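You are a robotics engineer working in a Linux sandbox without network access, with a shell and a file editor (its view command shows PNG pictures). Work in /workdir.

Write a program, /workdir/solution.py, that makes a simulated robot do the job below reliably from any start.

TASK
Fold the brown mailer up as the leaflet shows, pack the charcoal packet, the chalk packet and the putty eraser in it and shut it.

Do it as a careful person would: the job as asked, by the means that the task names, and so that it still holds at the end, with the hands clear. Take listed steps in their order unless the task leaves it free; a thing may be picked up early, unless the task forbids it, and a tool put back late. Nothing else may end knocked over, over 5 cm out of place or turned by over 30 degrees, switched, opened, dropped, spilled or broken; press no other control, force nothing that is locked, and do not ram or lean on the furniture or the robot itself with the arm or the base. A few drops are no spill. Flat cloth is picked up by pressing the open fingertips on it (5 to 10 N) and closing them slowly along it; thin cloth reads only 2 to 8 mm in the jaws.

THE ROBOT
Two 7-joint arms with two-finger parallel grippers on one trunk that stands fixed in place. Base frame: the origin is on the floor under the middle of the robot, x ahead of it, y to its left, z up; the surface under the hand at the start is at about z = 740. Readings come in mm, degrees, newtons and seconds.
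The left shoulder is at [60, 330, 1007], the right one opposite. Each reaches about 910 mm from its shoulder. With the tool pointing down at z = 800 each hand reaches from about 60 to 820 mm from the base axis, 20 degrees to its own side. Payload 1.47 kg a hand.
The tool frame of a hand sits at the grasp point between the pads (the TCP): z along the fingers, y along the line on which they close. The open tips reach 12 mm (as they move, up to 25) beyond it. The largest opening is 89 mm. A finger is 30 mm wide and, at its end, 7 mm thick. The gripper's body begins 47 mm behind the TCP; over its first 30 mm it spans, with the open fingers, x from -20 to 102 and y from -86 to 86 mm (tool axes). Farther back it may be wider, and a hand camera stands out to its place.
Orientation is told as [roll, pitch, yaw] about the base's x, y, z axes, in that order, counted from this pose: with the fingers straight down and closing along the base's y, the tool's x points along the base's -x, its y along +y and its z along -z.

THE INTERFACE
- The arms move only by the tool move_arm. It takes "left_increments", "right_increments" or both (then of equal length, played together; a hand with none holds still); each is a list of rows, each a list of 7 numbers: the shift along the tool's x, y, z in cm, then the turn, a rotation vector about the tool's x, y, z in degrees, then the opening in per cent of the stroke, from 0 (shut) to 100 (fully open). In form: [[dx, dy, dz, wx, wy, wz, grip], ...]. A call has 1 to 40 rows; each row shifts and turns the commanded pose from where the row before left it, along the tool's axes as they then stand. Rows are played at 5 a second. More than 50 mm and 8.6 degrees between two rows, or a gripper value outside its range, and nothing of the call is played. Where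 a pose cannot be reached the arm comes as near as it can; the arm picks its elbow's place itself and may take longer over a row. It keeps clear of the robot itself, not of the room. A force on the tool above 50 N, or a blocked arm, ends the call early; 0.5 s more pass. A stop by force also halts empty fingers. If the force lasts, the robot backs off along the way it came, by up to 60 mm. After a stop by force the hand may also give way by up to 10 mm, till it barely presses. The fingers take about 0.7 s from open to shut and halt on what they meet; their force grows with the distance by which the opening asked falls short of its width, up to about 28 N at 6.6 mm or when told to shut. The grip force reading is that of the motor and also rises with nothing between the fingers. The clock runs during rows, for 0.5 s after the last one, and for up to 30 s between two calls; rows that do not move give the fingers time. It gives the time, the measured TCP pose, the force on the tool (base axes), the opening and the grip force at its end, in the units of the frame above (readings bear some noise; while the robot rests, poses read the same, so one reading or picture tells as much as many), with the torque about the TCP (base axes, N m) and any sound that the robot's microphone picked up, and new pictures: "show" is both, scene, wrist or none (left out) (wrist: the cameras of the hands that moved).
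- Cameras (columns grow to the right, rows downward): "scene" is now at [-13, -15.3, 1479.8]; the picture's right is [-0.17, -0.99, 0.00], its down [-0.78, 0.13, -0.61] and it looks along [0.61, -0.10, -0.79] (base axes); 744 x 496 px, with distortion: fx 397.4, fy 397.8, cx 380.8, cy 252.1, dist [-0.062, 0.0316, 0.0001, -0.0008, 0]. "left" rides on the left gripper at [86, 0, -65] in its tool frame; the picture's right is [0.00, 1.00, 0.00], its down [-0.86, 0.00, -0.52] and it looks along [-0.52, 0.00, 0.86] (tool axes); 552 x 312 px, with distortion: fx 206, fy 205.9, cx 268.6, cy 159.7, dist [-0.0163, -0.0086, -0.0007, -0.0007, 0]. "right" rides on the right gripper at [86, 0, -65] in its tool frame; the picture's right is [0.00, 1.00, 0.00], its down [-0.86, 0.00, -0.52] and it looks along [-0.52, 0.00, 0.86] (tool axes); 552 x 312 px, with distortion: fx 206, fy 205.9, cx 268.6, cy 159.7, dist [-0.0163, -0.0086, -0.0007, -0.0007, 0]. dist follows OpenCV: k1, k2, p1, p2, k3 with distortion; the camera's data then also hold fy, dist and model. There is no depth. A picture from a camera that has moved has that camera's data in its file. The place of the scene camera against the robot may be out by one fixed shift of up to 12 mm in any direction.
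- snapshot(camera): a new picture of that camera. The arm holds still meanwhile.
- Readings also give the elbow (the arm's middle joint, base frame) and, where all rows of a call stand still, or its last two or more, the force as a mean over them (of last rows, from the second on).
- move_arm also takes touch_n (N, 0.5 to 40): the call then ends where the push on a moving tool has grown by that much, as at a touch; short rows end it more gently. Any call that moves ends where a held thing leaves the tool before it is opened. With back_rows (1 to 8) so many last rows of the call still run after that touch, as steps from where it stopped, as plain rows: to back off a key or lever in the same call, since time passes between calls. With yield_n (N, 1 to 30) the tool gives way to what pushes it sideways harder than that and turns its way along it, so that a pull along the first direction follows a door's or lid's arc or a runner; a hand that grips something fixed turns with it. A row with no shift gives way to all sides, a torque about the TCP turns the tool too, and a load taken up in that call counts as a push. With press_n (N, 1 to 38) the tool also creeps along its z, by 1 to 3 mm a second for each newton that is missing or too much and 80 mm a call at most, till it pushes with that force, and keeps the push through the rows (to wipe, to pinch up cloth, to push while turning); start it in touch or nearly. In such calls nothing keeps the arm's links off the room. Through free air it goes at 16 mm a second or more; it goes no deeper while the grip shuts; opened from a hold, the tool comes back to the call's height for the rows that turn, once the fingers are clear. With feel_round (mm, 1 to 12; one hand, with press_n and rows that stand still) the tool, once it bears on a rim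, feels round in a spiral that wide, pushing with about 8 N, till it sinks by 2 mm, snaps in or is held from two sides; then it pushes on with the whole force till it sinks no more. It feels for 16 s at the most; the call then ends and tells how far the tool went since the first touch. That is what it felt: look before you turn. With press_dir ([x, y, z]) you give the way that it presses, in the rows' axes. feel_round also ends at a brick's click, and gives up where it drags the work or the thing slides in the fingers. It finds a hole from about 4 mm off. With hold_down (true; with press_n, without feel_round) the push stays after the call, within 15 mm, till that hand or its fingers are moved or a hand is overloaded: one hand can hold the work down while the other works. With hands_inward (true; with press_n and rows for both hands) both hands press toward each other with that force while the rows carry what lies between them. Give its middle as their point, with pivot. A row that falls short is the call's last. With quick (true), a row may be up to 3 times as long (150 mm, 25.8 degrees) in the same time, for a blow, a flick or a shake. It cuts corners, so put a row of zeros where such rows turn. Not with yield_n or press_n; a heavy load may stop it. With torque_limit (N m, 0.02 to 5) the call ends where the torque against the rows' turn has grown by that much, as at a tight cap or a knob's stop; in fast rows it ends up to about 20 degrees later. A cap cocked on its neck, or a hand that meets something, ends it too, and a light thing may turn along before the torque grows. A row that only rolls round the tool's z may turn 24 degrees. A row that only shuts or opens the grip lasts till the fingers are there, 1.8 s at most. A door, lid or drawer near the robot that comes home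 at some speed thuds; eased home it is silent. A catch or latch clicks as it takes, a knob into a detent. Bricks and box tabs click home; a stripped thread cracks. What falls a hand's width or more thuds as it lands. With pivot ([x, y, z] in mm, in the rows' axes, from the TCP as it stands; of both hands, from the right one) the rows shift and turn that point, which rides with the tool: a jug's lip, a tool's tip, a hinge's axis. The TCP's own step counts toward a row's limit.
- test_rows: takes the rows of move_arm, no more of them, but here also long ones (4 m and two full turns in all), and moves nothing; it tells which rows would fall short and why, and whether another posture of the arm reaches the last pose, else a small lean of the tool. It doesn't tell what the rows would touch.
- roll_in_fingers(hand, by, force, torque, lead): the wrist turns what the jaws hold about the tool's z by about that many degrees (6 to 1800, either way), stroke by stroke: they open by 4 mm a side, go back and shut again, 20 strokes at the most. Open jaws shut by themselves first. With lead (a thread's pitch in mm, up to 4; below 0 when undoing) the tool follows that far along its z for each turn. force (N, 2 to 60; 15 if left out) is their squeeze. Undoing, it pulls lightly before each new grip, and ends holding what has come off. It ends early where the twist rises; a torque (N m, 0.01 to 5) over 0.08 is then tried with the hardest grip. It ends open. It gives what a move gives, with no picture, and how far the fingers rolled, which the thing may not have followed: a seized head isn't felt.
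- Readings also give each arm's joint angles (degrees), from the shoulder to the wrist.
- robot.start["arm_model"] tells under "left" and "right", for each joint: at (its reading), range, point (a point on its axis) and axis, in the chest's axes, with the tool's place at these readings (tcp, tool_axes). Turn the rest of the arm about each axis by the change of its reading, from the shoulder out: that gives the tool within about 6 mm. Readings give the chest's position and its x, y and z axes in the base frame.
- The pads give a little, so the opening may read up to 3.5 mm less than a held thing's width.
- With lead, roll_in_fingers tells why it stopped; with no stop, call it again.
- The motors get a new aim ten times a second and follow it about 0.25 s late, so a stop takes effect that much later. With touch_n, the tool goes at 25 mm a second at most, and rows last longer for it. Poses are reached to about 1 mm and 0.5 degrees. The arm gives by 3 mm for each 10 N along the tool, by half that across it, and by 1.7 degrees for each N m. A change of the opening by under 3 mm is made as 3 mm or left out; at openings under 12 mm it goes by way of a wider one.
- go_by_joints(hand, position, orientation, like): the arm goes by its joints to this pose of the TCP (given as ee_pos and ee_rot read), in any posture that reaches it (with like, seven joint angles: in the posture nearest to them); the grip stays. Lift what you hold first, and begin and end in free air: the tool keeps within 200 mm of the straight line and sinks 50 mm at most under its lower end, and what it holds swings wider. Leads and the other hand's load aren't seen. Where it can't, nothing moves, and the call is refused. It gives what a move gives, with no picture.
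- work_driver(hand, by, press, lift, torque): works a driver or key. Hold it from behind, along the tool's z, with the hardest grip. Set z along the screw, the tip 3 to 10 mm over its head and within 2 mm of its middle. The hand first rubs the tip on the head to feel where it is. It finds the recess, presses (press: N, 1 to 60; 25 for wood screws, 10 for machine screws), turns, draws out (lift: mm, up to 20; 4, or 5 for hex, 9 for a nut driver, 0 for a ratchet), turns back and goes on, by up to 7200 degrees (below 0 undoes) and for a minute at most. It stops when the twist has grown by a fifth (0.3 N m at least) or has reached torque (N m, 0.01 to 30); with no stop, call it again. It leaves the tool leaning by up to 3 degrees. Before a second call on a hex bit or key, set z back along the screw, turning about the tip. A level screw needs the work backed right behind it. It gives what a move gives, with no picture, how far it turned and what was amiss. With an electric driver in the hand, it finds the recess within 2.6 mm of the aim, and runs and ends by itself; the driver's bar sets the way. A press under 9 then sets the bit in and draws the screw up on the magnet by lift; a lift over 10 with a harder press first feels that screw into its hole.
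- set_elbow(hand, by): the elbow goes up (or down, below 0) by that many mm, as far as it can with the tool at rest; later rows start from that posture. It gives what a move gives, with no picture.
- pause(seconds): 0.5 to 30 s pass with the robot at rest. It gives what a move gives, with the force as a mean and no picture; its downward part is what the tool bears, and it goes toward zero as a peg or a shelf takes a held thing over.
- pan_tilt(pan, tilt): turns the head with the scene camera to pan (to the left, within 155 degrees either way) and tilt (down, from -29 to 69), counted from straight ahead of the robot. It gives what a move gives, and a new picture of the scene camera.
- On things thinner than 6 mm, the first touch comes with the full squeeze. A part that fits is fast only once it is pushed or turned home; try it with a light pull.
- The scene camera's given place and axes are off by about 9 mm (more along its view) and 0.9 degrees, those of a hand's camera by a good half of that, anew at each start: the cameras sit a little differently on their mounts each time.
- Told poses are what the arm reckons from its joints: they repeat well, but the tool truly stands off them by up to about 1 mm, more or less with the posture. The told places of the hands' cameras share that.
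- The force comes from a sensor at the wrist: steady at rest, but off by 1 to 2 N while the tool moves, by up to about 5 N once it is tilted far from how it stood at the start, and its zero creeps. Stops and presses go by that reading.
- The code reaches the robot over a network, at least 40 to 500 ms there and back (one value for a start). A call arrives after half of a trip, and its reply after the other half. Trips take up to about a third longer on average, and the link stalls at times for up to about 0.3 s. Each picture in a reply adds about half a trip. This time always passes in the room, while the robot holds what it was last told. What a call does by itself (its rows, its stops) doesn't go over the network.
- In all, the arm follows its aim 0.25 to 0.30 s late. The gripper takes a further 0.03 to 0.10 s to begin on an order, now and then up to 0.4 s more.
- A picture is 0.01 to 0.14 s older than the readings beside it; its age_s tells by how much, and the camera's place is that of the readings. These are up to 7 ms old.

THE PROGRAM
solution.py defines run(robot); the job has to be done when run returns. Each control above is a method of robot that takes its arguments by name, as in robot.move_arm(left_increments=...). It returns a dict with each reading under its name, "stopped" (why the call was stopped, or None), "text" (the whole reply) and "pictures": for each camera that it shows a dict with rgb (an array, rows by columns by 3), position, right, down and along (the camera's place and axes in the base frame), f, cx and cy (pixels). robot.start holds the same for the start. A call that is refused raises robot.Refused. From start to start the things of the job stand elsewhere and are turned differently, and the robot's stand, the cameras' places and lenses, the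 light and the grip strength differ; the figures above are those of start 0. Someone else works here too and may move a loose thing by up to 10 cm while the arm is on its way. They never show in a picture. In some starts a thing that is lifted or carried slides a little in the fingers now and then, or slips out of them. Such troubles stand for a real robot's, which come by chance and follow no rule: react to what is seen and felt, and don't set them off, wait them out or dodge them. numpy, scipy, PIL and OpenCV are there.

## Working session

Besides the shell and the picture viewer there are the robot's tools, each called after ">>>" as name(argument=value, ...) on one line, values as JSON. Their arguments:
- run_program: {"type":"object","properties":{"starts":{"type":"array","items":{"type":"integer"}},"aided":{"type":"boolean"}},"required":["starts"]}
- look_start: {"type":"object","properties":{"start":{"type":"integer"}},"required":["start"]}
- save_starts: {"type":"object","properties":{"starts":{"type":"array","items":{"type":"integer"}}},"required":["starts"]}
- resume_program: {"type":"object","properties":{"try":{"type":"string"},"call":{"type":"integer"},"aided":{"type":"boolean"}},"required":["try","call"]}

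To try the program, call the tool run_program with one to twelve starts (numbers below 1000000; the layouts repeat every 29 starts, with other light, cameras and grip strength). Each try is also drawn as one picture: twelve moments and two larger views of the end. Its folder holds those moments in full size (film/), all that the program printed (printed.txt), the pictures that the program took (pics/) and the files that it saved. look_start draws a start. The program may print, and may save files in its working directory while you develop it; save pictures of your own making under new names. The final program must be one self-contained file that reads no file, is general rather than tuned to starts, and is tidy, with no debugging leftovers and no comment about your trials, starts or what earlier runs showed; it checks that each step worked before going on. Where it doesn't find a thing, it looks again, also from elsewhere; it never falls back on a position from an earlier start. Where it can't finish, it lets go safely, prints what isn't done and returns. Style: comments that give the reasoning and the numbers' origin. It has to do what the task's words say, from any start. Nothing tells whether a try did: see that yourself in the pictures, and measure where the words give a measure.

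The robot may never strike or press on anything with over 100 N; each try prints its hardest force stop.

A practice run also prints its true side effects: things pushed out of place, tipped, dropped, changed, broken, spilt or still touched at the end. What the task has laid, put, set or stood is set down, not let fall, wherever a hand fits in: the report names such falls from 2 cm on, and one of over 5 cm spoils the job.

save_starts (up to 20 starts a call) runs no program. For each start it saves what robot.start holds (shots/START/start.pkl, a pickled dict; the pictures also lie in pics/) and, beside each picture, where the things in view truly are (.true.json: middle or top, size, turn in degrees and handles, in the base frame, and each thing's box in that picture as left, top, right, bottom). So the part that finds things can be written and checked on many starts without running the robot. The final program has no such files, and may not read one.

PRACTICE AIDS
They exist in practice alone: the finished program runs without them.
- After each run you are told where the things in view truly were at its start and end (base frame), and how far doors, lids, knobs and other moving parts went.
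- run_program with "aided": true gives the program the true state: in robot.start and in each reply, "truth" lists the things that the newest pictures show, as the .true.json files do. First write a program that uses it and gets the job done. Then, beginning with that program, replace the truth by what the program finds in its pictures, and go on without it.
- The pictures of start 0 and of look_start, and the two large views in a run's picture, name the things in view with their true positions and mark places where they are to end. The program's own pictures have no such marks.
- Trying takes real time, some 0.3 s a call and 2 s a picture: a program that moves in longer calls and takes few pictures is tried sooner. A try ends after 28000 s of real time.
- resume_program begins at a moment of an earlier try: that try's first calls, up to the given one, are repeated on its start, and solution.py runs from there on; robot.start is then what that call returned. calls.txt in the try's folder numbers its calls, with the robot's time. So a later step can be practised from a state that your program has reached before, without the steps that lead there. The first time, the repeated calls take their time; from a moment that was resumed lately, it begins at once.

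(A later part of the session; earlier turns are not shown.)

>>> run_program(starts=[6,23,26,9,11,17,13,15], aided=true)

```text
start 6: the program ran to its end; ended at 263 s after 119 calls; force stops 0; side effects: mailer right inner is still touched; picture: runs/075_start6/film.png
truly, at the start (base frame, mm): brown mailer middle [393.0, 208.0, 741.0], turned -116.0 degrees; charcoal packet middle [521.0, -223.0, 757.0], turned -178.0 degrees; brown mailer inside top [396.0, 206.0, 743.0], turned -116.0 degrees; chalk packet middle [523.0, -137.0, 757.0], turned 178.0 degrees; putty eraser middle [525.0, -55.0, 757.0], turned 175.0 degrees; brown mailer left back ear middle [520.0, 270.0, 741.0], turned to 0.0 degrees (shut 90.0, open 0.0); brown mailer left outer wall middle [450.0, 324.0, 741.0], turned to -0.0 degrees (shut 90.0, open 0.0); brown mailer back wall middle [472.0, 168.0, 741.0], turned to -0.0 degrees (shut 90.0, open 0.0); brown mailer left wall top middle [468.0, 360.0, 741.0], turned to 0.0 degrees (shut 90.0, open 0.0); brown mailer left lid wing middle [596.0, 228.0, 741.0], turned to 0.0 degrees (shut 90.0, open 0.0); brown mailer left front ear middle [365.0, 347.0, 741.0], turned to -0.0 degrees (shut 90.0, open 0.0); brown mailer left inner wall middle [485.0, 395.0, 741.0], turned to 0.0 degrees (shut 90.0, open 0.0); brown mailer lid middle [549.0, 130.0, 741.0], turned to -0.0 degrees (shut 90.0, open 0.0); goods board middle [523.0, -141.0, 750.0], turned 179.0 degrees; brown mailer front wall middle [314.0, 247.0, 741.0], turned to -0.0 degrees (shut 90.0, open 0.0); brown mailer right back ear middle [420.0, 68.0, 741.0], turned to 0.0 degrees (shut 90.0, open 0.0)
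truly, at the end (base frame, mm): brown mailer middle [410.0, 245.0, 749.0], turned -84.0 degrees; charcoal packet middle [521.0, -223.0, 757.0], turned -178.0 degrees; brown mailer inside top [414.0, 245.0, 750.0], turned -84.0 degrees; chalk packet middle [523.0, -137.0, 757.0], turned 178.0 degrees; putty eraser middle [525.0, -55.0, 757.0], turned 175.0 degrees; brown mailer right inner wall middle [431.0, 37.0, 748.0], turned to 3.8 degrees (shut 90.0, open 0.0); brown mailer right wall top middle [427.0, 76.0, 748.0], turned to -3.7 degrees (shut 90.0, open 0.0); brown mailer right outer wall middle [423.0, 116.0, 749.0], turned to -0.6 degrees (shut 90.0, open 0.0); brown mailer right front ear middle [369.0, 128.0, 791.0], turned to -0.8 degrees (shut 90.0, open 0.0); brown mailer right back ear middle [507.0, 142.0, 746.0], turned to 1.4 degrees (shut 90.0, open 0.0); brown mailer right lid wing middle [593.0, 154.0, 754.0], turned to 0.1 degrees (shut 90.0, open 0.0); brown mailer front wall middle [357.0, 240.0, 791.0], turned to 79.9 degrees (shut 90.0, open 0.0); brown mailer left inner wall middle [389.0, 453.0, 749.0], turned to -0.6 degrees (shut 90.0, open 0.0); goods board middle [523.0, -141.0, 750.0], turned 179.0 degrees; brown mailer back wall middle [497.0, 254.0, 746.0], turned to 13.2 degrees (shut 90.0, open 0.0); brown mailer left wall top middle [393.0, 414.0, 749.0], turned to -0.6 degrees (shut 90.0, open 0.0)
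truly, parts that move: brown mailer left back ear turns from 90 (shut) to 0 (open) degrees: 0 at the start, 0 to 0.1 on the way, 0 at the end; brown mailer left outer wall turns from 90 (shut) to 0 (open) degrees: -0 at the start, -0 to 3.2 on the way, 0.7 at the end; brown mailer back wall turns from 90 (shut) to 0 (open) degrees: -0 at the start, -0 to 16.5 on the way, 13.2 at the end; brown mailer left wall top turns from 90 (shut) to 0 (open) degrees: 0 at the start, -0.6 to 0.1 on the way, -0.6 at the end; brown mailer left lid wing turns from 90 (shut) to 0 (open) degrees: 0 at the start, 0 to 0.1 on the way, 0 at the end; brown mailer left front ear turns from 90 (shut) to 0 (open) degrees: -0 at the start, -0.9 to -0 on the way, -0.9 at the end; brown mailer left inner wall turns from 90 (shut) to 0 (open) degrees: 0 at the start, -0.6 to 0 on the way, -0.6 at the end; brown mailer lid turns from 90 (shut) to 0 (open) degrees: -0 at the start, -0.5 to 0.2 on the way, -0.5 at the end
[119] TROUBLE the mailer is not where or as it should be @ look:693 < look:1603 < fold_back_wall:1004 r[190.9  -7.1   6.9]F[-0.8  0.5 19.4] l[248.8  16.  190.3]F[-1.9  1.   1.1] B13 F80 Rt-4 Ri4 d[0.6 6.6] -3.6

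start 23: the program ran to its end; ended at 911 s after 457 calls; force stops 0; side effects: none; picture: runs/075_start23/film.png
truly, at the start (base frame, mm): brown mailer middle [370.0, 294.0, 741.0], turned -114.0 degrees; charcoal packet middle [389.0, -241.0, 757.0], turned -175.0 degrees; brown mailer inside top [374.0, 292.0, 743.0], turned -114.0 degrees; chalk packet middle [386.0, -155.0, 757.0], turned -178.0 degrees; putty eraser middle [383.0, -73.0, 757.0], turned 179.0 degrees; brown mailer left back ear middle [495.0, 361.0, 741.0], turned to 0.0 degrees (shut 90.0, open 0.0); brown mailer left lid wing middle [573.0, 322.0, 741.0], turned to 0.0 degrees (shut 90.0, open 0.0); brown mailer left outer wall middle [424.0, 413.0, 741.0], turned to -0.0 degrees (shut 90.0, open 0.0); brown mailer left wall top middle [440.0, 449.0, 741.0], turned to 0.0 degrees (shut 90.0, open 0.0); brown mailer left inner wall middle [456.0, 484.0, 741.0], turned to 0.0 degrees (shut 90.0, open 0.0); brown mailer back wall middle [451.0, 258.0, 741.0], turned to -0.0 degrees (shut 90.0, open 0.0); brown mailer lid middle [529.0, 222.0, 741.0], turned to -0.0 degrees (shut 90.0, open 0.0); brown mailer tuck flap middle [605.0, 188.0, 741.0], turned to -0.0 degrees (shut 90.0, open 0.0); brown mailer left front ear middle [338.0, 432.0, 741.0], turned to -0.0 degrees (shut 90.0, open 0.0); brown mailer right lid wing middle [484.0, 123.0, 741.0], turned to 0.0 degrees (shut 90.0, open 0.0); goods board middle [386.0, -159.0, 750.0], turned -178.0 degrees
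truly, at the end (base frame, mm): brown mailer left wall top middle [427.0, 318.0, 815.0], turned to 88.4 degrees (shut 90.0, open 0.0); brown mailer right wall top middle [431.0, 138.0, 815.0], turned to 83.8 degrees (shut 90.0, open 0.0); goods board middle [386.0, -159.0, 750.0], turned -178.0 degrees; brown mailer left outer wall middle [427.0, 321.0, 778.0], turned to 89.6 degrees (shut 90.0, open 0.0); brown mailer left inner wall middle [427.0, 314.0, 779.0], turned to 91.0 degrees (shut 90.0, open 0.0); brown mailer right outer wall middle [431.0, 134.0, 778.0], turned to 89.7 degrees (shut 90.0, open 0.0); brown mailer right lid wing middle [433.0, 148.0, 786.0], turned to 94.9 degrees (shut 90.0, open 0.0); brown mailer lid middle [429.0, 228.0, 812.0], turned to 91.3 degrees (shut 90.0, open 0.0); brown mailer front wall middle [377.0, 227.0, 778.0], turned to 89.3 degrees (shut 90.0, open 0.0); brown mailer back wall middle [480.0, 229.0, 778.0], turned to 91.0 degrees (shut 90.0, open 0.0)
truly, parts that move: brown mailer left back ear turns from 90 (shut) to 0 (open) degrees: 0 at the start, -1 to 134.6 on the way, 89.5 at the end; brown mailer left lid wing turns from 90 (shut) to 0 (open) degrees: 0 at the start, -6.7 to 158.2 on the way, 94.3 at the end; brown mailer left outer wall turns from 90 (shut) to 0 (open) degrees: -0 at the start, -0 to 90.3 on the way, 89.6 at the end; brown mailer left wall top turns from 90 (shut) to 0 (open) degrees: 0 at the start, -0.1 to 99.3 on the way, 88.4 at the end; brown mailer left inner wall turns from 90 (shut) to 0 (open) degrees: 0 at the start, 0 to 108.1 on the way, 91 at the end; brown mailer back wall turns from 90 (shut) to 0 (open) degrees: -0 at the start, -0 to 91.1 on the way, 91 at the end; brown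 mailer lid turns from 90 (shut) to 0 (open) degrees: -0 at the start, -2.2 to 91.5 on the way, 91.3 at the end; brown mailer tuck flap turns from 90 (shut) to 0 (open) degrees: -0 at the start, -0 to 131.4 on the way, 88.4 at the end
stopped in row 5 (right hand): the held thing left the tool; the commanded pose is now the measured one; trying again

start 26: the program ran to its end; ended at 872 s after 438 calls; force stops 0; side effects: none; picture: runs/075_start26/film.png
truly, at the start (base frame, mm): brown mailer middle [328.0, 266.0, 741.0], turned -90.0 degrees; charcoal packet middle [429.0, -275.0, 757.0], turned -139.0 degrees; brown mailer inside top [332.0, 266.0, 743.0], turned -90.0 degrees; chalk packet middle [376.0, -207.0, 757.0], turned -142.0 degrees; putty eraser middle [326.0, -142.0, 757.0], turned -146.0 degrees; goods board middle [378.0, -210.0, 750.0], turned -142.0 degrees; brown mailer right back ear middle [414.0, 153.0, 741.0], turned to 0.0 degrees (shut 90.0, open 0.0); brown mailer back wall middle [416.0, 266.0, 741.0], turned to -0.0 degrees (shut 90.0, open 0.0); brown mailer right lid wing middle [501.0, 156.0, 741.0], turned to 0.0 degrees (shut 90.0, open 0.0); brown mailer right outer wall middle [327.0, 136.0, 741.0], turned to -0.0 degrees (shut 90.0, open 0.0); brown mailer lid middle [502.0, 265.0, 741.0], turned to -0.0 degrees (shut 90.0, open 0.0); brown mailer right wall top middle [327.0, 96.0, 741.0], turned to 0.0 degrees (shut 90.0, open 0.0); brown mailer right inner wall middle [327.0, 57.0, 741.0], turned to 0.0 degrees (shut 90.0, open 0.0); brown mailer tuck flap middle [585.0, 265.0, 741.0], turned to -0.0 degrees (shut 90.0, open 0.0); brown mailer right front ear middle [241.0, 154.0, 741.0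], turned to -0.0 degrees (shut 90.0, open 0.0); brown mailer left back ear middle [415.0, 378.0, 741.0], turned to 0.0 degrees (shut 90.0, open 0.0)
truly, at the end (base frame, mm): brown mailer left wall top middle [418.0, 243.0, 815.0], turned to 87.6 degrees (shut 90.0, open 0.0); goods board middle [378.0, -210.0, 750.0], turned -142.0 degrees; brown mailer right wall top middle [449.0, 65.0, 815.0], turned to 85.8 degrees (shut 90.0, open 0.0); brown mailer left outer wall middle [418.0, 246.0, 778.0], turned to 89.6 degrees (shut 90.0, open 0.0); brown mailer left inner wall middle [419.0, 239.0, 779.0], turned to 91.9 degrees (shut 90.0, open 0.0); brown mailer right outer wall middle [449.0, 62.0, 778.0], turned to 89.6 degrees (shut 90.0, open 0.0); brown mailer right inner wall middle [448.0, 69.0, 779.0], turned to 93.6 degrees (shut 90.0, open 0.0); brown mailer right lid wing middle [449.0, 76.0, 786.0], turned to 94.9 degrees (shut 90.0, open 0.0); brown mailer lid middle [434.0, 154.0, 812.0], turned to 91.3 degrees (shut 90.0, open 0.0); brown mailer front wall middle [382.0, 145.0, 778.0], turned to 89.3 degrees (shut 90.0, open 0.0); brown mailer back wall middle [484.0, 163.0, 778.0], turned to 91.0 degrees (shut 90.0, open 0.0); mailer leaflet middle [772.0, 232.0, 873.0], turned -76.0 degrees
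truly, parts that move: brown mailer right back ear turns from 90 (shut) to 0 (open) degrees: 0 at the start, -1.5 to 139.9 on the way, 89.5 at the end; brown mailer back wall turns from 90 (shut) to 0 (open) degrees: -0 at the start, -0 to 91.1 on the way, 91 at the end; brown mailer right lid wing turns from 90 (shut) to 0 (open) degrees: 0 at the start, 0 to 159.3 on the way, 94.9 at the end; brown mailer right outer wall turns from 90 (shut) to 0 (open) degrees: -0 at the start, -0 to 90.3 on the way, 89.6 at the end; brown mailer lid turns from 90 (shut) to 0 (open) degrees: -0 at the start, -2.4 to 91.5 on the way, 91.3 at the end; brown mailer right wall top turns from 90 (shut) to 0 (open) degrees: 0 at the start, -0.5 to 98.7 on the way, 85.8 at the end; brown mailer right inner wall turns from 90 (shut) to 0 (open) degrees: 0 at the start, 0 to 109.3 on the way, 93.6 at the end; brown mailer tuck flap turns from 90 (shut) to 0 (open) degrees: -0 at the start, -0 to 132.6 on the way, 88.3 at the end

start 9: the program ran to its end; ended at 844 s after 453 calls; force stops 0; side effects: none; picture: runs/075_start9/film.png
truly, at the start (base frame, mm): brown mailer middle [319.0, 148.0, 741.0], turned -80.0 degrees; charcoal packet middle [408.0, -246.0, 757.0], turned 84.0 degrees; brown mailer inside top [323.0, 148.0, 743.0], turned -80.0 degrees; chalk packet middle [493.0, -261.0, 757.0], turned 80.0 degrees; putty eraser middle [574.0, -274.0, 757.0], turned 77.0 degrees; goods board middle [489.0, -260.0, 750.0], turned 80.0 degrees; brown mailer back wall middle [406.0, 163.0, 741.0], turned to -0.0 degrees (shut 90.0, open 0.0); brown mailer lid middle [491.0, 179.0, 741.0], turned to -0.0 degrees (shut 90.0, open 0.0); brown mailer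 right back ear middle [425.0, 52.0, 741.0], turned to 0.0 degrees (shut 90.0, open 0.0); brown mailer right lid wing middle [510.0, 71.0, 741.0], turned to 0.0 degrees (shut 90.0, open 0.0); brown mailer tuck flap middle [572.0, 194.0, 741.0], turned to -0.0 degrees (shut 90.0, open 0.0); brown mailer right outer wall middle [343.0, 20.0, 741.0], turned to -0.0 degrees (shut 90.0, open 0.0); brown mailer left back ear middle [384.0, 274.0, 741.0], turned to 0.0 degrees (shut 90.0, open 0.0); brown mailer left lid wing middle [471.0, 286.0, 741.0], turned to 0.0 degrees (shut 90.0, open 0.0); brown mailer right wall top middle [350.0, -19.0, 741.0], turned to 0.0 degrees (shut 90.0, open 0.0); brown mailer left outer wall middle [296.0, 276.0, 741.0], turned to -0.0 degrees (shut 90.0, open 0.0)
truly, at the end (base frame, mm): brown mailer middle [433.0, 108.0, 741.0], turned -90.0 degrees; brown mailer left wall top middle [433.0, 198.0, 815.0], turned to 87.0 degrees (shut 90.0, open 0.0); brown mailer right wall top middle [434.0, 18.0, 815.0], turned to 82.8 degrees (shut 90.0, open 0.0); brown mailer left outer wall middle [433.0, 202.0, 778.0], turned to 89.6 degrees (shut 90.0, open 0.0); brown mailer right outer wall middle [434.0, 15.0, 778.0], turned to 89.7 degrees (shut 90.0, open 0.0); brown mailer left inner wall middle [433.0, 195.0, 779.0], turned to 92.4 degrees (shut 90.0, open 0.0); brown mailer right inner wall middle [434.0, 22.0, 780.0], turned to 96.6 degrees (shut 90.0, open 0.0); brown mailer right lid wing middle [436.0, 28.0, 786.0], turned to 93.0 degrees (shut 90.0, open 0.0); goods board middle [489.0, -260.0, 750.0], turned 80.0 degrees; brown mailer lid middle [433.0, 108.0, 812.0], turned to 91.3 degrees (shut 90.0, open 0.0); brown mailer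 front wall middle [381.0, 108.0, 778.0], turned to 89.3 degrees (shut 90.0, open 0.0); brown mailer back wall middle [484.0, 108.0, 778.0], turned to 91.0 degrees (shut 90.0, open 0.0); mailer leaflet middle [759.0, 175.0, 873.0], turned -86.0 degrees
truly, parts that move: brown mailer back wall turns from 90 (shut) to 0 (open) degrees: -0 at the start, -0 to 91.1 on the way, 91 at the end; brown mailer lid turns from 90 (shut) to 0 (open) degrees: -0 at the start, -2.5 to 91.5 on the way, 91.3 at the end; brown mailer right back ear turns from 90 (shut) to 0 (open) degrees: 0 at the start, -2.8 to 139.5 on the way, 89.5 at the end; brown mailer right lid wing turns from 90 (shut) to 0 (open) degrees: 0 at the start, 0 to 156.9 on the way, 93 at the end; brown mailer tuck flap turns from 90 (shut) to 0 (open) degrees: -0 at the start, -0 to 131.9 on the way, 88.4 at the end; brown mailer right outer wall turns from 90 (shut) to 0 (open) degrees: -0 at the start, -0 to 90.3 on the way, 89.7 at the end; brown mailer left back ear turns from 90 (shut) to 0 (open) degrees: 0 at the start, -1.3 to 136.6 on the way, 89.5 at the end; brown mailer left lid wing turns from 90 (shut) to 0 (open) degrees: 0 at the start, -6.8 to 159.3 on the way, 95.1 at the end
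a pose was out of reach; trying again
the putty eraser has moved; trying again

start 11: the program ran to its end; ended at 851 s after 429 calls; force stops 0; side effects: none; picture: runs/075_start11/film.png
truly, at the start (base frame, mm): brown mailer middle [302.0, 156.0, 741.0], turned -81.0 degrees; charcoal packet middle [409.0, -200.0, 757.0], turned 105.0 degrees; brown mailer inside top [306.0, 156.0, 743.0], turned -81.0 degrees; chalk packet middle [494.0, -184.0, 757.0], turned 101.0 degrees; putty eraser middle [574.0, -168.0, 757.0], turned 98.0 degrees; brown mailer tuck flap middle [555.0, 197.0, 741.0], turned to -0.0 degrees (shut 90.0, open 0.0); brown mailer lid middle [474.0, 184.0, 741.0], turned to -0.0 degrees (shut 90.0, open 0.0); brown mailer left lid wing middle [455.0, 291.0, 741.0], turned to 0.0 degrees (shut 90.0, open 0.0); goods board middle [490.0, -184.0, 750.0], turned 101.0 degrees; brown mailer back wall middle [389.0, 170.0, 741.0], turned to -0.0 degrees (shut 90.0, open 0.0); brown mailer left back ear middle [369.0, 281.0, 741.0], turned to 0.0 degrees (shut 90.0, open 0.0); brown mailer right lid wing middle [490.0, 76.0, 741.0], turned to 0.0 degrees (shut 90.0, open 0.0); mailer leaflet middle [767.0, 168.0, 873.0], turned -89.0 degrees; brown mailer right back ear middle [405.0, 58.0, 741.0], turned to 0.0 degrees (shut 90.0, open 0.0); brown mailer left outer wall middle [281.0, 284.0, 741.0], turned to -0.0 degrees (shut 90.0, open 0.0); brown mailer left wall top middle [274.0, 323.0, 741.0], turned to 0.0 degrees (shut 90.0, open 0.0)
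truly, at the end (base frame, mm): brown mailer left wall top middle [423.0, 262.0, 815.0], turned to 86.9 degrees (shut 90.0, open 0.0); brown mailer right wall top middle [423.0, 81.0, 815.0], turned to 81.1 degrees (shut 90.0, open 0.0); brown mailer left outer wall middle [423.0, 265.0, 778.0], turned to 89.6 degrees (shut 90.0, open 0.0); goods board middle [490.0, -184.0, 750.0], turned 101.0 degrees; brown mailer left inner wall middle [423.0, 258.0, 779.0], turned to 92.5 degrees (shut 90.0, open 0.0); brown mailer right outer wall middle [423.0, 78.0, 778.0], turned to 89.7 degrees (shut 90.0, open 0.0); brown mailer right lid wing middle [425.0, 91.0, 786.0], turned to 93.9 degrees (shut 90.0, open 0.0); brown mailer lid middle [423.0, 172.0, 812.0], turned to 91.4 degrees (shut 90.0, open 0.0); brown mailer front wall middle [371.0, 172.0, 778.0], turned to 89.3 degrees (shut 90.0, open 0.0); brown mailer back wall middle [473.0, 172.0, 778.0], turned to 91.0 degrees (shut 90.0, open 0.0)
truly, parts that move: brown mailer tuck flap turns from 90 (shut) to 0 (open) degrees: -0 at the start, -0 to 131.1 on the way, 88.3 at the end; brown mailer lid turns from 90 (shut) to 0 (open) degrees: -0 at the start, -2.3 to 91.5 on the way, 91.4 at the end; brown mailer left lid wing turns from 90 (shut) to 0 (open) degrees: 0 at the start, -5.9 to 157.3 on the way, 93.7 at the end; brown mailer back wall turns from 90 (shut) to 0 (open) degrees: -0 at the start, -0 to 91.1 on the way, 91 at the end; brown mailer left back ear turns from 90 (shut) to 0 (open) degrees: 0 at the start, -1.1 to 138.1 on the way, 89.5 at the end; brown mailer right lid wing turns from 90 (shut) to 0 (open) degrees: 0 at the start, -1.2 to 157.7 on the way, 93.9 at the end; brown mailer right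 back ear turns from 90 (shut) to 0 (open) degrees: 0 at the start, -4.3 to 141.6 on the way, 89.5 at the end; brown mailer left outer wall turns from 90 (shut) to 0 (open) degrees: -0 at the start, -0 to 90.1 on the way, 89.6 at the end

start 17: the program ran to its end; ended at 750 s after 414 calls; force stops 0; side effects: none; picture: runs/075_start17/film.png
truly, at the start (base frame, mm): brown mailer middle [324.0, 181.0, 741.0], turned -110.0 degrees; charcoal packet middle [397.0, -120.0, 757.0], turned 45.0 degrees; brown mailer inside top [328.0, 180.0, 743.0], turned -110.0 degrees; chalk packet middle [455.0, -184.0, 757.0], turned 42.0 degrees; putty eraser middle [509.0, -245.0, 757.0], turned 39.0 degrees; brown mailer back wall middle [407.0, 151.0, 741.0], turned to -0.0 degrees (shut 90.0, open 0.0); brown mailer lid middle [488.0, 121.0, 741.0], turned to -0.0 degrees (shut 90.0, open 0.0); brown mailer right lid wing middle [449.0, 19.0, 741.0], turned to 0.0 degrees (shut 90.0, open 0.0); brown mailer right back ear middle [366.0, 46.0, 741.0], turned to 0.0 degrees (shut 90.0, open 0.0); brown mailer left lid wing middle [525.0, 223.0, 741.0], turned to 0.0 degrees (shut 90.0, open 0.0); brown mailer left back ear middle [445.0, 257.0, 741.0], turned to 0.0 degrees (shut 90.0, open 0.0); brown mailer tuck flap middle [565.0, 92.0, 741.0], turned to -0.0 degrees (shut 90.0, open 0.0); goods board middle [452.0, -181.0, 750.0], turned 42.0 degrees; brown mailer right outer wall middle [279.0, 59.0, 741.0], turned to -0.0 degrees (shut 90.0, open 0.0); brown mailer left outer wall middle [369.0, 303.0, 741.0], turned to -0.0 degrees (shut 90.0, open 0.0); brown mailer right wall top middle [265.0, 22.0, 741.0], turned to 0.0 degrees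 (shut 90.0, open 0.0)
truly, at the end (base frame, mm): brown mailer middle [425.0, 234.0, 741.0], turned -83.0 degrees; charcoal packet middle [416.0, 234.0, 783.0], turned 97.0 degrees; chalk packet middle [429.0, 235.0, 751.0], turned -174.0 degrees; brown mailer left lid wing middle [444.0, 317.0, 865.0], turned to 94.2 degrees (shut 90.0, open 0.0); brown mailer left wall top middle [415.0, 324.0, 814.0], turned to 92.9 degrees (shut 90.0, open 0.0); brown mailer left front ear middle [386.0, 321.0, 777.0], turned to 89.5 degrees (shut 90.0, open 0.0); brown mailer left outer wall middle [415.0, 327.0, 778.0], turned to 89.6 degrees (shut 90.0, open 0.0); brown mailer left inner wall middle [416.0, 320.0, 779.0], turned to 86.6 degrees (shut 90.0, open 0.0); brown mailer tuck flap middle [451.0, 237.0, 922.0], turned to 78.9 degrees (shut 90.0, open 0.0); brown mailer front wall middle [374.0, 228.0, 778.0], turned to 89.6 degrees (shut 90.0, open 0.0); brown mailer lid middle [480.0, 241.0, 864.0], turned to -2.3 degrees (shut 90.0, open 0.0); brown mailer back wall middle [477.0, 240.0, 778.0], turned to 89.2 degrees (shut 90.0, open 0.0); brown mailer right lid wing middle [463.0, 158.0, 865.0], turned to 94.5 degrees (shut 90.0, open 0.0); brown mailer right wall top middle [436.0, 145.0, 815.0], turned to 81.6 degrees (shut 90.0, open 0.0); brown mailer right inner wall middle [435.0, 148.0, 780.0], turned to 97.7 degrees (shut 90.0, open 0.0); brown mailer right outer wall middle [436.0, 141.0, 778.0], turned to 89.7 degrees (shut 90.0, open 0.0)
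truly, parts that move: brown mailer back wall turns from 90 (shut) to 0 (open) degrees: -0 at the start, -0 to 91 on the way, 89.2 at the end; brown mailer lid turns from 90 (shut) to 0 (open) degrees: -0 at the start, -3.8 to 12.1 on the way, -2.3 at the end; brown mailer right lid wing turns from 90 (shut) to 0 (open) degrees: 0 at the start, 0 to 158.3 on the way, 94.5 at the end; brown mailer right back ear turns from 90 (shut) to 0 (open) degrees: 0 at the start, -4 to 141.1 on the way, 89.5 at the end; brown mailer left lid wing turns from 90 (shut) to 0 (open) degrees: 0 at the start, -7.4 to 157.9 on the way, 94.2 at the end; brown mailer left back ear turns from 90 (shut) to 0 (open) degrees: 0 at the start, -1.3 to 135.3 on the way, 89.5 at the end; brown mailer tuck flap turns from 90 (shut) to 0 (open) degrees: -0 at the start, -0 to 133.1 on the way, 78.9 at the end; brown mailer right outer wall turns from 90 (shut) to 0 (open) degrees: -0 at the start, -0 to 90.3 on the way, 89.7 at the end
[414] TROUBLE a pose was out of reach @ move:658 < go:542 < withdraw:576 < leave_wall:1165 < fold_lid_flaps:1487 r[244.2 -66.7 190.2]F[0.8 1.4 0.5] l[119.2 -43.2 125.1]F[0.1 0.3 0.4] B89 F90 L-2 T79 Ro90 Rt82 Ri98 Rw94 Lo90 Lt93 Li87 Lfe90 Lw94 d[0.5 1. ] 0.2

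start 13: the program ran to its end; ended at 823 s after 437 calls; force stops 0; side effects: none; picture: runs/075_start13/film.png
truly, at the start (base frame, mm): brown mailer middle [516.0, 257.0, 741.0], turned -101.0 degrees; charcoal packet middle [567.0, -188.0, 757.0], turned 136.0 degrees; brown mailer inside top [520.0, 256.0, 743.0], turned -101.0 degrees; chalk packet middle [630.0, -130.0, 757.0], turned 132.0 degrees; putty eraser middle [691.0, -74.0, 757.0], turned 129.0 degrees; brown mailer right front ear middle [409.0, 163.0, 741.0], turned to -0.0 degrees (shut 90.0, open 0.0); brown mailer front wall middle [430.0, 274.0, 741.0], turned to -0.0 degrees (shut 90.0, open 0.0); goods board middle [627.0, -132.0, 750.0], turned 132.0 degrees; brown mailer right outer wall middle [491.0, 129.0, 741.0], turned to -0.0 degrees (shut 90.0, open 0.0); brown mailer right inner wall middle [475.0, 52.0, 741.0], turned to 0.0 degrees (shut 90.0, open 0.0); brown mailer right wall top middle [483.0, 90.0, 741.0], turned to 0.0 degrees (shut 90.0, open 0.0); brown mailer left front ear middle [454.0, 384.0, 741.0], turned to -0.0 degrees (shut 90.0, open 0.0); brown mailer right back ear middle [579.0, 129.0, 741.0], turned to 0.0 degrees (shut 90.0, open 0.0); brown mailer back wall middle [603.0, 239.0, 741.0], turned to -0.0 degrees (shut 90.0, open 0.0); brown mailer left outer wall middle [542.0, 384.0, 741.0], turned to -0.0 degrees (shut 90.0, open 0.0); brown mailer left wall top middle [550.0, 423.0, 741.0], turned to 0.0 degrees (shut 90.0, open 0.0)
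truly, at the end (base frame, mm): brown mailer middle [439.0, 193.0, 741.0], turned -81.0 degrees; brown mailer left wall top middle [425.0, 282.0, 815.0], turned to 88.2 degrees (shut 90.0, open 0.0); brown mailer right wall top middle [453.0, 104.0, 815.0], turned to 83.0 degrees (shut 90.0, open 0.0); brown mailer left outer wall middle [424.0, 286.0, 778.0], turned to 89.6 degrees (shut 90.0, open 0.0); brown mailer left inner wall middle [425.0, 279.0, 779.0], turned to 91.2 degrees (shut 90.0, open 0.0); brown mailer right outer wall middle [454.0, 101.0, 778.0], turned to 89.7 degrees (shut 90.0, open 0.0); brown mailer right lid wing middle [454.0, 114.0, 786.0], turned to 92.9 degrees (shut 90.0, open 0.0); brown mailer lid middle [439.0, 193.0, 812.0], turned to 91.2 degrees (shut 90.0, open 0.0); goods board middle [627.0, -132.0, 750.0], turned 132.0 degrees; brown mailer front wall middle [388.0, 185.0, 778.0], turned to 89.3 degrees (shut 90.0, open 0.0); brown mailer back wall middle [489.0, 201.0, 778.0], turned to 91.0 degrees (shut 90.0, open 0.0)
truly, parts that move: brown mailer right front ear turns from 90 (shut) to 0 (open) degrees: -0 at the start, -0 to 147.3 on the way, 89.5 at the end; brown mailer front wall turns from 90 (shut) to 0 (open) degrees: -0 at the start, -0 to 133.8 on the way, 89.3 at the end; brown mailer right outer wall turns from 90 (shut) to 0 (open) degrees: -0 at the start, -0 to 90.3 on the way, 89.7 at the end; brown mailer right inner wall turns from 90 (shut) to 0 (open) degrees: 0 at the start, 0 to 108.6 on the way, 96.4 at the end; brown mailer right wall top turns from 90 (shut) to 0 (open) degrees: 0 at the start, -0.3 to 94.9 on the way, 83 at the end; brown mailer left front ear turns from 90 (shut) to 0 (open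) degrees: -0 at the start, -0 to 139.7 on the way, 89.5 at the end; brown mailer right back ear turns from 90 (shut) to 0 (open) degrees: 0 at the start, -1.6 to 140.3 on the way, 89.5 at the end; brown mailer back wall turns from 90 (shut) to 0 (open) degrees: -0 at the start, -0 to 91.1 on the way, 91 at the end

start 15: the program ran to its end; ended at 862 s after 454 calls; force stops 0; side effects: none; picture: runs/075_start15/film.png
truly, at the start (base frame, mm): brown mailer middle [439.0, 296.0, 741.0], turned -55.0 degrees; charcoal packet middle [581.0, -252.0, 757.0], turned -157.0 degrees; brown mailer inside top [442.0, 299.0, 743.0], turned -55.0 degrees; chalk packet middle [552.0, -171.0, 757.0], turned -161.0 degrees; putty eraser middle [525.0, -94.0, 757.0], turned -164.0 degrees; brown mailer right outer wall middle [514.0, 190.0, 741.0], turned to -0.0 degrees (shut 90.0, open 0.0); brown mailer right front ear middle [434.0, 154.0, 741.0], turned to -0.0 degrees (shut 90.0, open 0.0); brown mailer right back ear middle [575.0, 255.0, 741.0], turned to 0.0 degrees (shut 90.0, open 0.0); brown mailer front wall middle [368.0, 246.0, 741.0], turned to 0.0 degrees (shut 90.0, open 0.0); brown mailer right wall top middle [537.0, 158.0, 741.0], turned to 0.0 degrees (shut 90.0, open 0.0); brown mailer back wall middle [511.0, 347.0, 741.0], turned to -0.0 degrees (shut 90.0, open 0.0); brown mailer right inner wall middle [560.0, 126.0, 741.0], turned to 0.0 degrees (shut 90.0, open 0.0); brown mailer right lid wing middle [643.0, 308.0, 741.0], turned to 0.0 degrees (shut 90.0, open 0.0); brown mailer lid middle [581.0, 397.0, 741.0], turned to -0.0 degrees (shut 90.0, open 0.0); brown mailer left outer wall middle [364.0, 402.0, 741.0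], turned to -0.0 degrees (shut 90.0, open 0.0); brown mailer left front ear middle [303.0, 338.0, 741.0], turned to -0.0 degrees (shut 90.0, open 0.0)
truly, at the end (base frame, mm): brown mailer left wall top middle [423.0, 286.0, 815.0], turned to 86.1 degrees (shut 90.0, open 0.0); brown mailer right wall top middle [430.0, 106.0, 815.0], turned to 82.4 degrees (shut 90.0, open 0.0); brown mailer left outer wall middle [423.0, 290.0, 778.0], turned to 89.6 degrees (shut 90.0, open 0.0); brown mailer left inner wall middle [423.0, 282.0, 779.0], turned to 93.3 degrees (shut 90.0, open 0.0); brown mailer right outer wall middle [430.0, 103.0, 778.0], turned to 89.7 degrees (shut 90.0, open 0.0); brown mailer right lid wing middle [432.0, 116.0, 786.0], turned to 93.5 degrees (shut 90.0, open 0.0); goods board middle [553.0, -175.0, 750.0], turned -161.0 degrees; brown mailer lid middle [427.0, 196.0, 812.0], turned to 91.3 degrees (shut 90.0, open 0.0); brown mailer front wall middle [375.0, 194.0, 778.0], turned to 89.3 degrees (shut 90.0, open 0.0); brown mailer back wall middle [477.0, 198.0, 778.0], turned to 91.0 degrees (shut 90.0, open 0.0)
truly, parts that move: brown mailer right outer wall turns from 90 (shut) to 0 (open) degrees: -0 at the start, -0 to 90.3 on the way, 89.7 at the end; brown mailer right front ear turns from 90 (shut) to 0 (open) degrees: -0 at the start, -0 to 143.6 on the way, 89.5 at the end; brown mailer right back ear turns from 90 (shut) to 0 (open) degrees: 0 at the start, -4.6 to 139.2 on the way, 89.5 at the end; brown mailer front wall turns from 90 (shut) to 0 (open) degrees: 0 at the start, 0 to 134 on the way, 89.3 at the end; brown mailer right wall top turns from 90 (shut) to 0 (open) degrees: 0 at the start, -1.9 to 95.8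 on the way, 82.4 at the end; brown mailer back wall turns from 90 (shut) to 0 (open) degrees: -0 at the start, -0 to 91.1 on the way, 91 at the end; brown mailer right inner wall turns from 90 (shut) to 0 (open) degrees: 0 at the start, 0 to 108.8 on the way, 97 at the end; brown mailer right lid wing turns from 90 (shut) to 0 (open) degrees: 0 at the start, 0 to 156.7 on the way, 93.5 at the end
stopped in row 5 (right hand): the held thing left the tool; the commanded pose is now the measured one; trying again
```

```bash
cd /workdir && ls && cat b.sh && wc -l src/* && cat dev/hook.py
```

```text
b.sh
dev
mk.sh
pics
runs
shots
solution.py
src
start0
tab.py
v.png
#!/bin/bash
# ./b.sh <<E def run... E  : dev build;  ./b.sh final : final build
cd /workdir
if [ "$1" = final ]; then cat src/*.py > solution.py; else cat src/*.py dev/hook.py - > solution.py; fi
python3 -m py_compile solution.py && rm -rf __pycache__
   71 src/0_head.py
  113 src/1_mailer.py
  198 src/2_vision.py
  279 src/3_arms.py
  208 src/4_survey.py
  314 src/5_fold.py
  251 src/6_pack.py
   95 src/7_shut.py
   32 src/8_run.py
 1561 total

# ======================================================= DEV ONLY (not in the final file)
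import pickle,time,traceback
np.set_printoptions(precision=1,suppress=True,linewidth=220)
say=print
def print(*a):
    with open('log.txt','a') as f: say(*a,file=f)
    if DEV.get('loud') or 'TROUBLE' in str(a) or 'again' in str(a): say(*a)
PIV={'back wall':(0,51.5),'front wall':(0,-51.5),'left outer wall':(-93.2,0),'right outer wall':(93.2,0)}
KEY={'back wall':'back','front wall':'front','lid':'lid','tuck flap':'tuck'}
for _n,_s in(('right',1),('left',-1)):
    for _a,_b in(('outer wall','outer'),('wall top','top'),('inner wall','inner'),('back ear','back ear'),('front ear','front ear'),('lid wing','wing')): KEY[f'{_n} {_a}']=(_b,_s)
def short(k): return k[0].upper() if isinstance(k,str) else 'RL'[k[1]<0]+''.join(w[0] for w in k[0].split())
DEV=dict(n=0,T={},quiet=False,t0=time.time())
def truth_mailer():
    T=DEV['T']
    if 'brown mailer' not in T: return None
    m=T['brown mailer']; ang={KEY[k]:T[k]['now'] for k in KEY if k in T}
    P=[(p,T[k]['pivot'][:2]) for k,p in PIV.items() if k in T]+[((0,0),m['centre'][:2])]
    A,B=np.array([p[0] for p in P],float),np.array([p[1] for p in P],float); a=A-A.mean(0); b=B-B.mean(0)
    yaw=np.degrees(np.arctan2((a[:,0]*b[:,1]-a[:,1]*b[:,0]).sum(),(a*b).sum())) if len(A)>2 else m['yaw']
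    return Mailer([*(B.mean(0)-rz(yaw)[:2,:2]@A.mean(0)),740.],yaw,ang)
def angs(A): return ' '.join(f'{short(k)}{v:.0f}' for k,v in A.items() if abs(v)>=1.5)
def log(cell,tag,*hands):
    t=truth_mailer()
    print(f"[{DEV['n']}] {tag}",*[f'{h.name[0]}{h.tip()}F{h.force()}' for h in hands],(angs(t.angles)+f" d{cell.mailer.from_base(t.origin)[:2]} {wrap(t.yaw-cell.mailer.yaw):.1f}") if t and cell.mailer else '')
class Spy:
    def __init__(s,r): s.r=r; s.start=r.start; s.Refused=r.Refused
    def __getattr__(s,k):
        def f(**a):
            DEV['n']+=1
            try: rep=getattr(s.r,k)(**a)
            except s.r.Refused as e: print('   refused',k,str(e)[:150]); raise
            if 'truth' in rep and rep.get('pictures') and 'scene' in rep['pictures']: DEV['T']={t['name'].replace('brown mailer ',''):t for t in rep['truth']}
            for l in rep['text'].split('\n'):
                if not l.startswith(('time:','left_','right_','chest','head pan','left joints allow','right joints allow','stops so far','taken')) and 'as was asked' not in l and not (k=='test_rows' and OKTEXT in l): print(f"   >{DEV['n']}",k[:4],l[:230])
            return rep
        return f
OKTEXT='every row is in reach'
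_look=look
def look(cell,*a,**k):
    try: fit=_look(cell,*a,**k)
    except Trouble: log(cell,'LOOK FAILED'); raise
    t=truth_mailer(); bad=' '.join(f'{short(n)}~{cell.mailer.angles[n]:.0f}' for n in fit.sigma if n not in('x','y','yaw') and t and abs(cell.mailer.angles[n]-t.angles.get(n,0))>3)
    if not DEV['quiet']: log(cell,f'look n{fit.count} s{fit.spread:.2f} {bad} |')
    return fit
def save(cell,tag):
    pickle.dump(dict(n=DEV['n'],errors=cell.errors,mailer=(cell.mailer.origin,cell.mailer.yaw,cell.mailer.angles),room=cell.room and {k:(vars(v) if k=='chart' else v) for k,v in vars(cell.room).items()},aims={s:tuple(h.aim) for s,h in cell.hands.items()}),open(f'state_{tag}.pkl','wb'))
    print(f"== {tag} done at call {DEV['n']} t={cell.reply['time']:.0f}s real={time.time()-DEV['t0']:.0f}s")
def load(robot,path):
    if 'arm_model' not in robot.start: robot.start['arm_model']=pickle.load(open('/workdir/shots/27/start.pkl','rb'))['arm_model']
    cell=Cell(Spy(robot)); d=pickle.load(open(f'/workdir/runs/{path}.pkl','rb')); DEV['n']=d['n']
    cell.errors=d['errors']; cell.mailer=Mailer(*d['mailer']); cell.room=Room.__new__(Room); vars(cell.room).update(d['room']); c=Chart.__new__(Chart); vars(c).update(d['room']['chart']); cell.room.chart=c
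    for s,h in cell.hands.items(): h.aim=Pose(*d['aims'][s])
    return cell
def traced(name,*sides):
    f=globals()[name]
    def g(cell,*a,**k):
        r=f(cell,*a,**k); cell.view('scene'); DEV['n']+=0; log(cell,name,*cell.hands.values()); return r
    globals()[name]=g
def steps(cell,*names):
    try:
        for n in names: globals()[n](cell); save(cell,n)
    except Trouble as e:
        cell.view('scene'); log(cell,f'TROUBLE {e} @ '+' < '.join(f'{f.name}:{f.lineno}' for f in traceback.extract_tb(e.__traceback__)[:0:-1]),*cell.hands.values())
_wait=Cell.wait
def wait(cell,s):
    _wait(cell,s)
    if not DEV['quiet']: cell.view('scene'); log(cell,'held',*cell.hands.values())
Cell.wait=wait
def good_err(good,b):
    t=DEV['T'].get(good.name)
    if b is None: return 'None'
    yaw=np.degrees(np.arctan2(b.axes[1,0],b.axes[0,0]))-(90 if good.size[0]<good.size[1] else 0)
    if not t: return f'{b.centre} {yaw:.0f}'
    return f"err{b.centre-t['centre']} {wrap(yaw-t['yaw'],180):.1f} pitch{np.degrees(np.arcsin(b.axes[2,0])):.1f}/{t['tilt']}"
_fit_good=fit_good
def fit_good(cell,view,good,guess,free):
    b=_fit_good(cell,view,good,guess,free)
    if not DEV['quiet']:
        if DEV.get('aided'): cell.view('scene')
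        print(f"[{DEV['n']}] fit {good.name[:5]} {free} {good_err(good,b)}", b and cell.mailer.from_base(b.centre))
    return b
_gauge=gauge
def gauge(cell,name,angles):
    a=_gauge(cell,name,angles); log(cell,f'gauge {short(name)}={a} |'); return a
ALL=('survey','fold_front_wall','fold_back_wall','make_room','fold_left_ears','fold_right_end','fold_left_end','pack','fold_lid_flaps','shut_lid')
```

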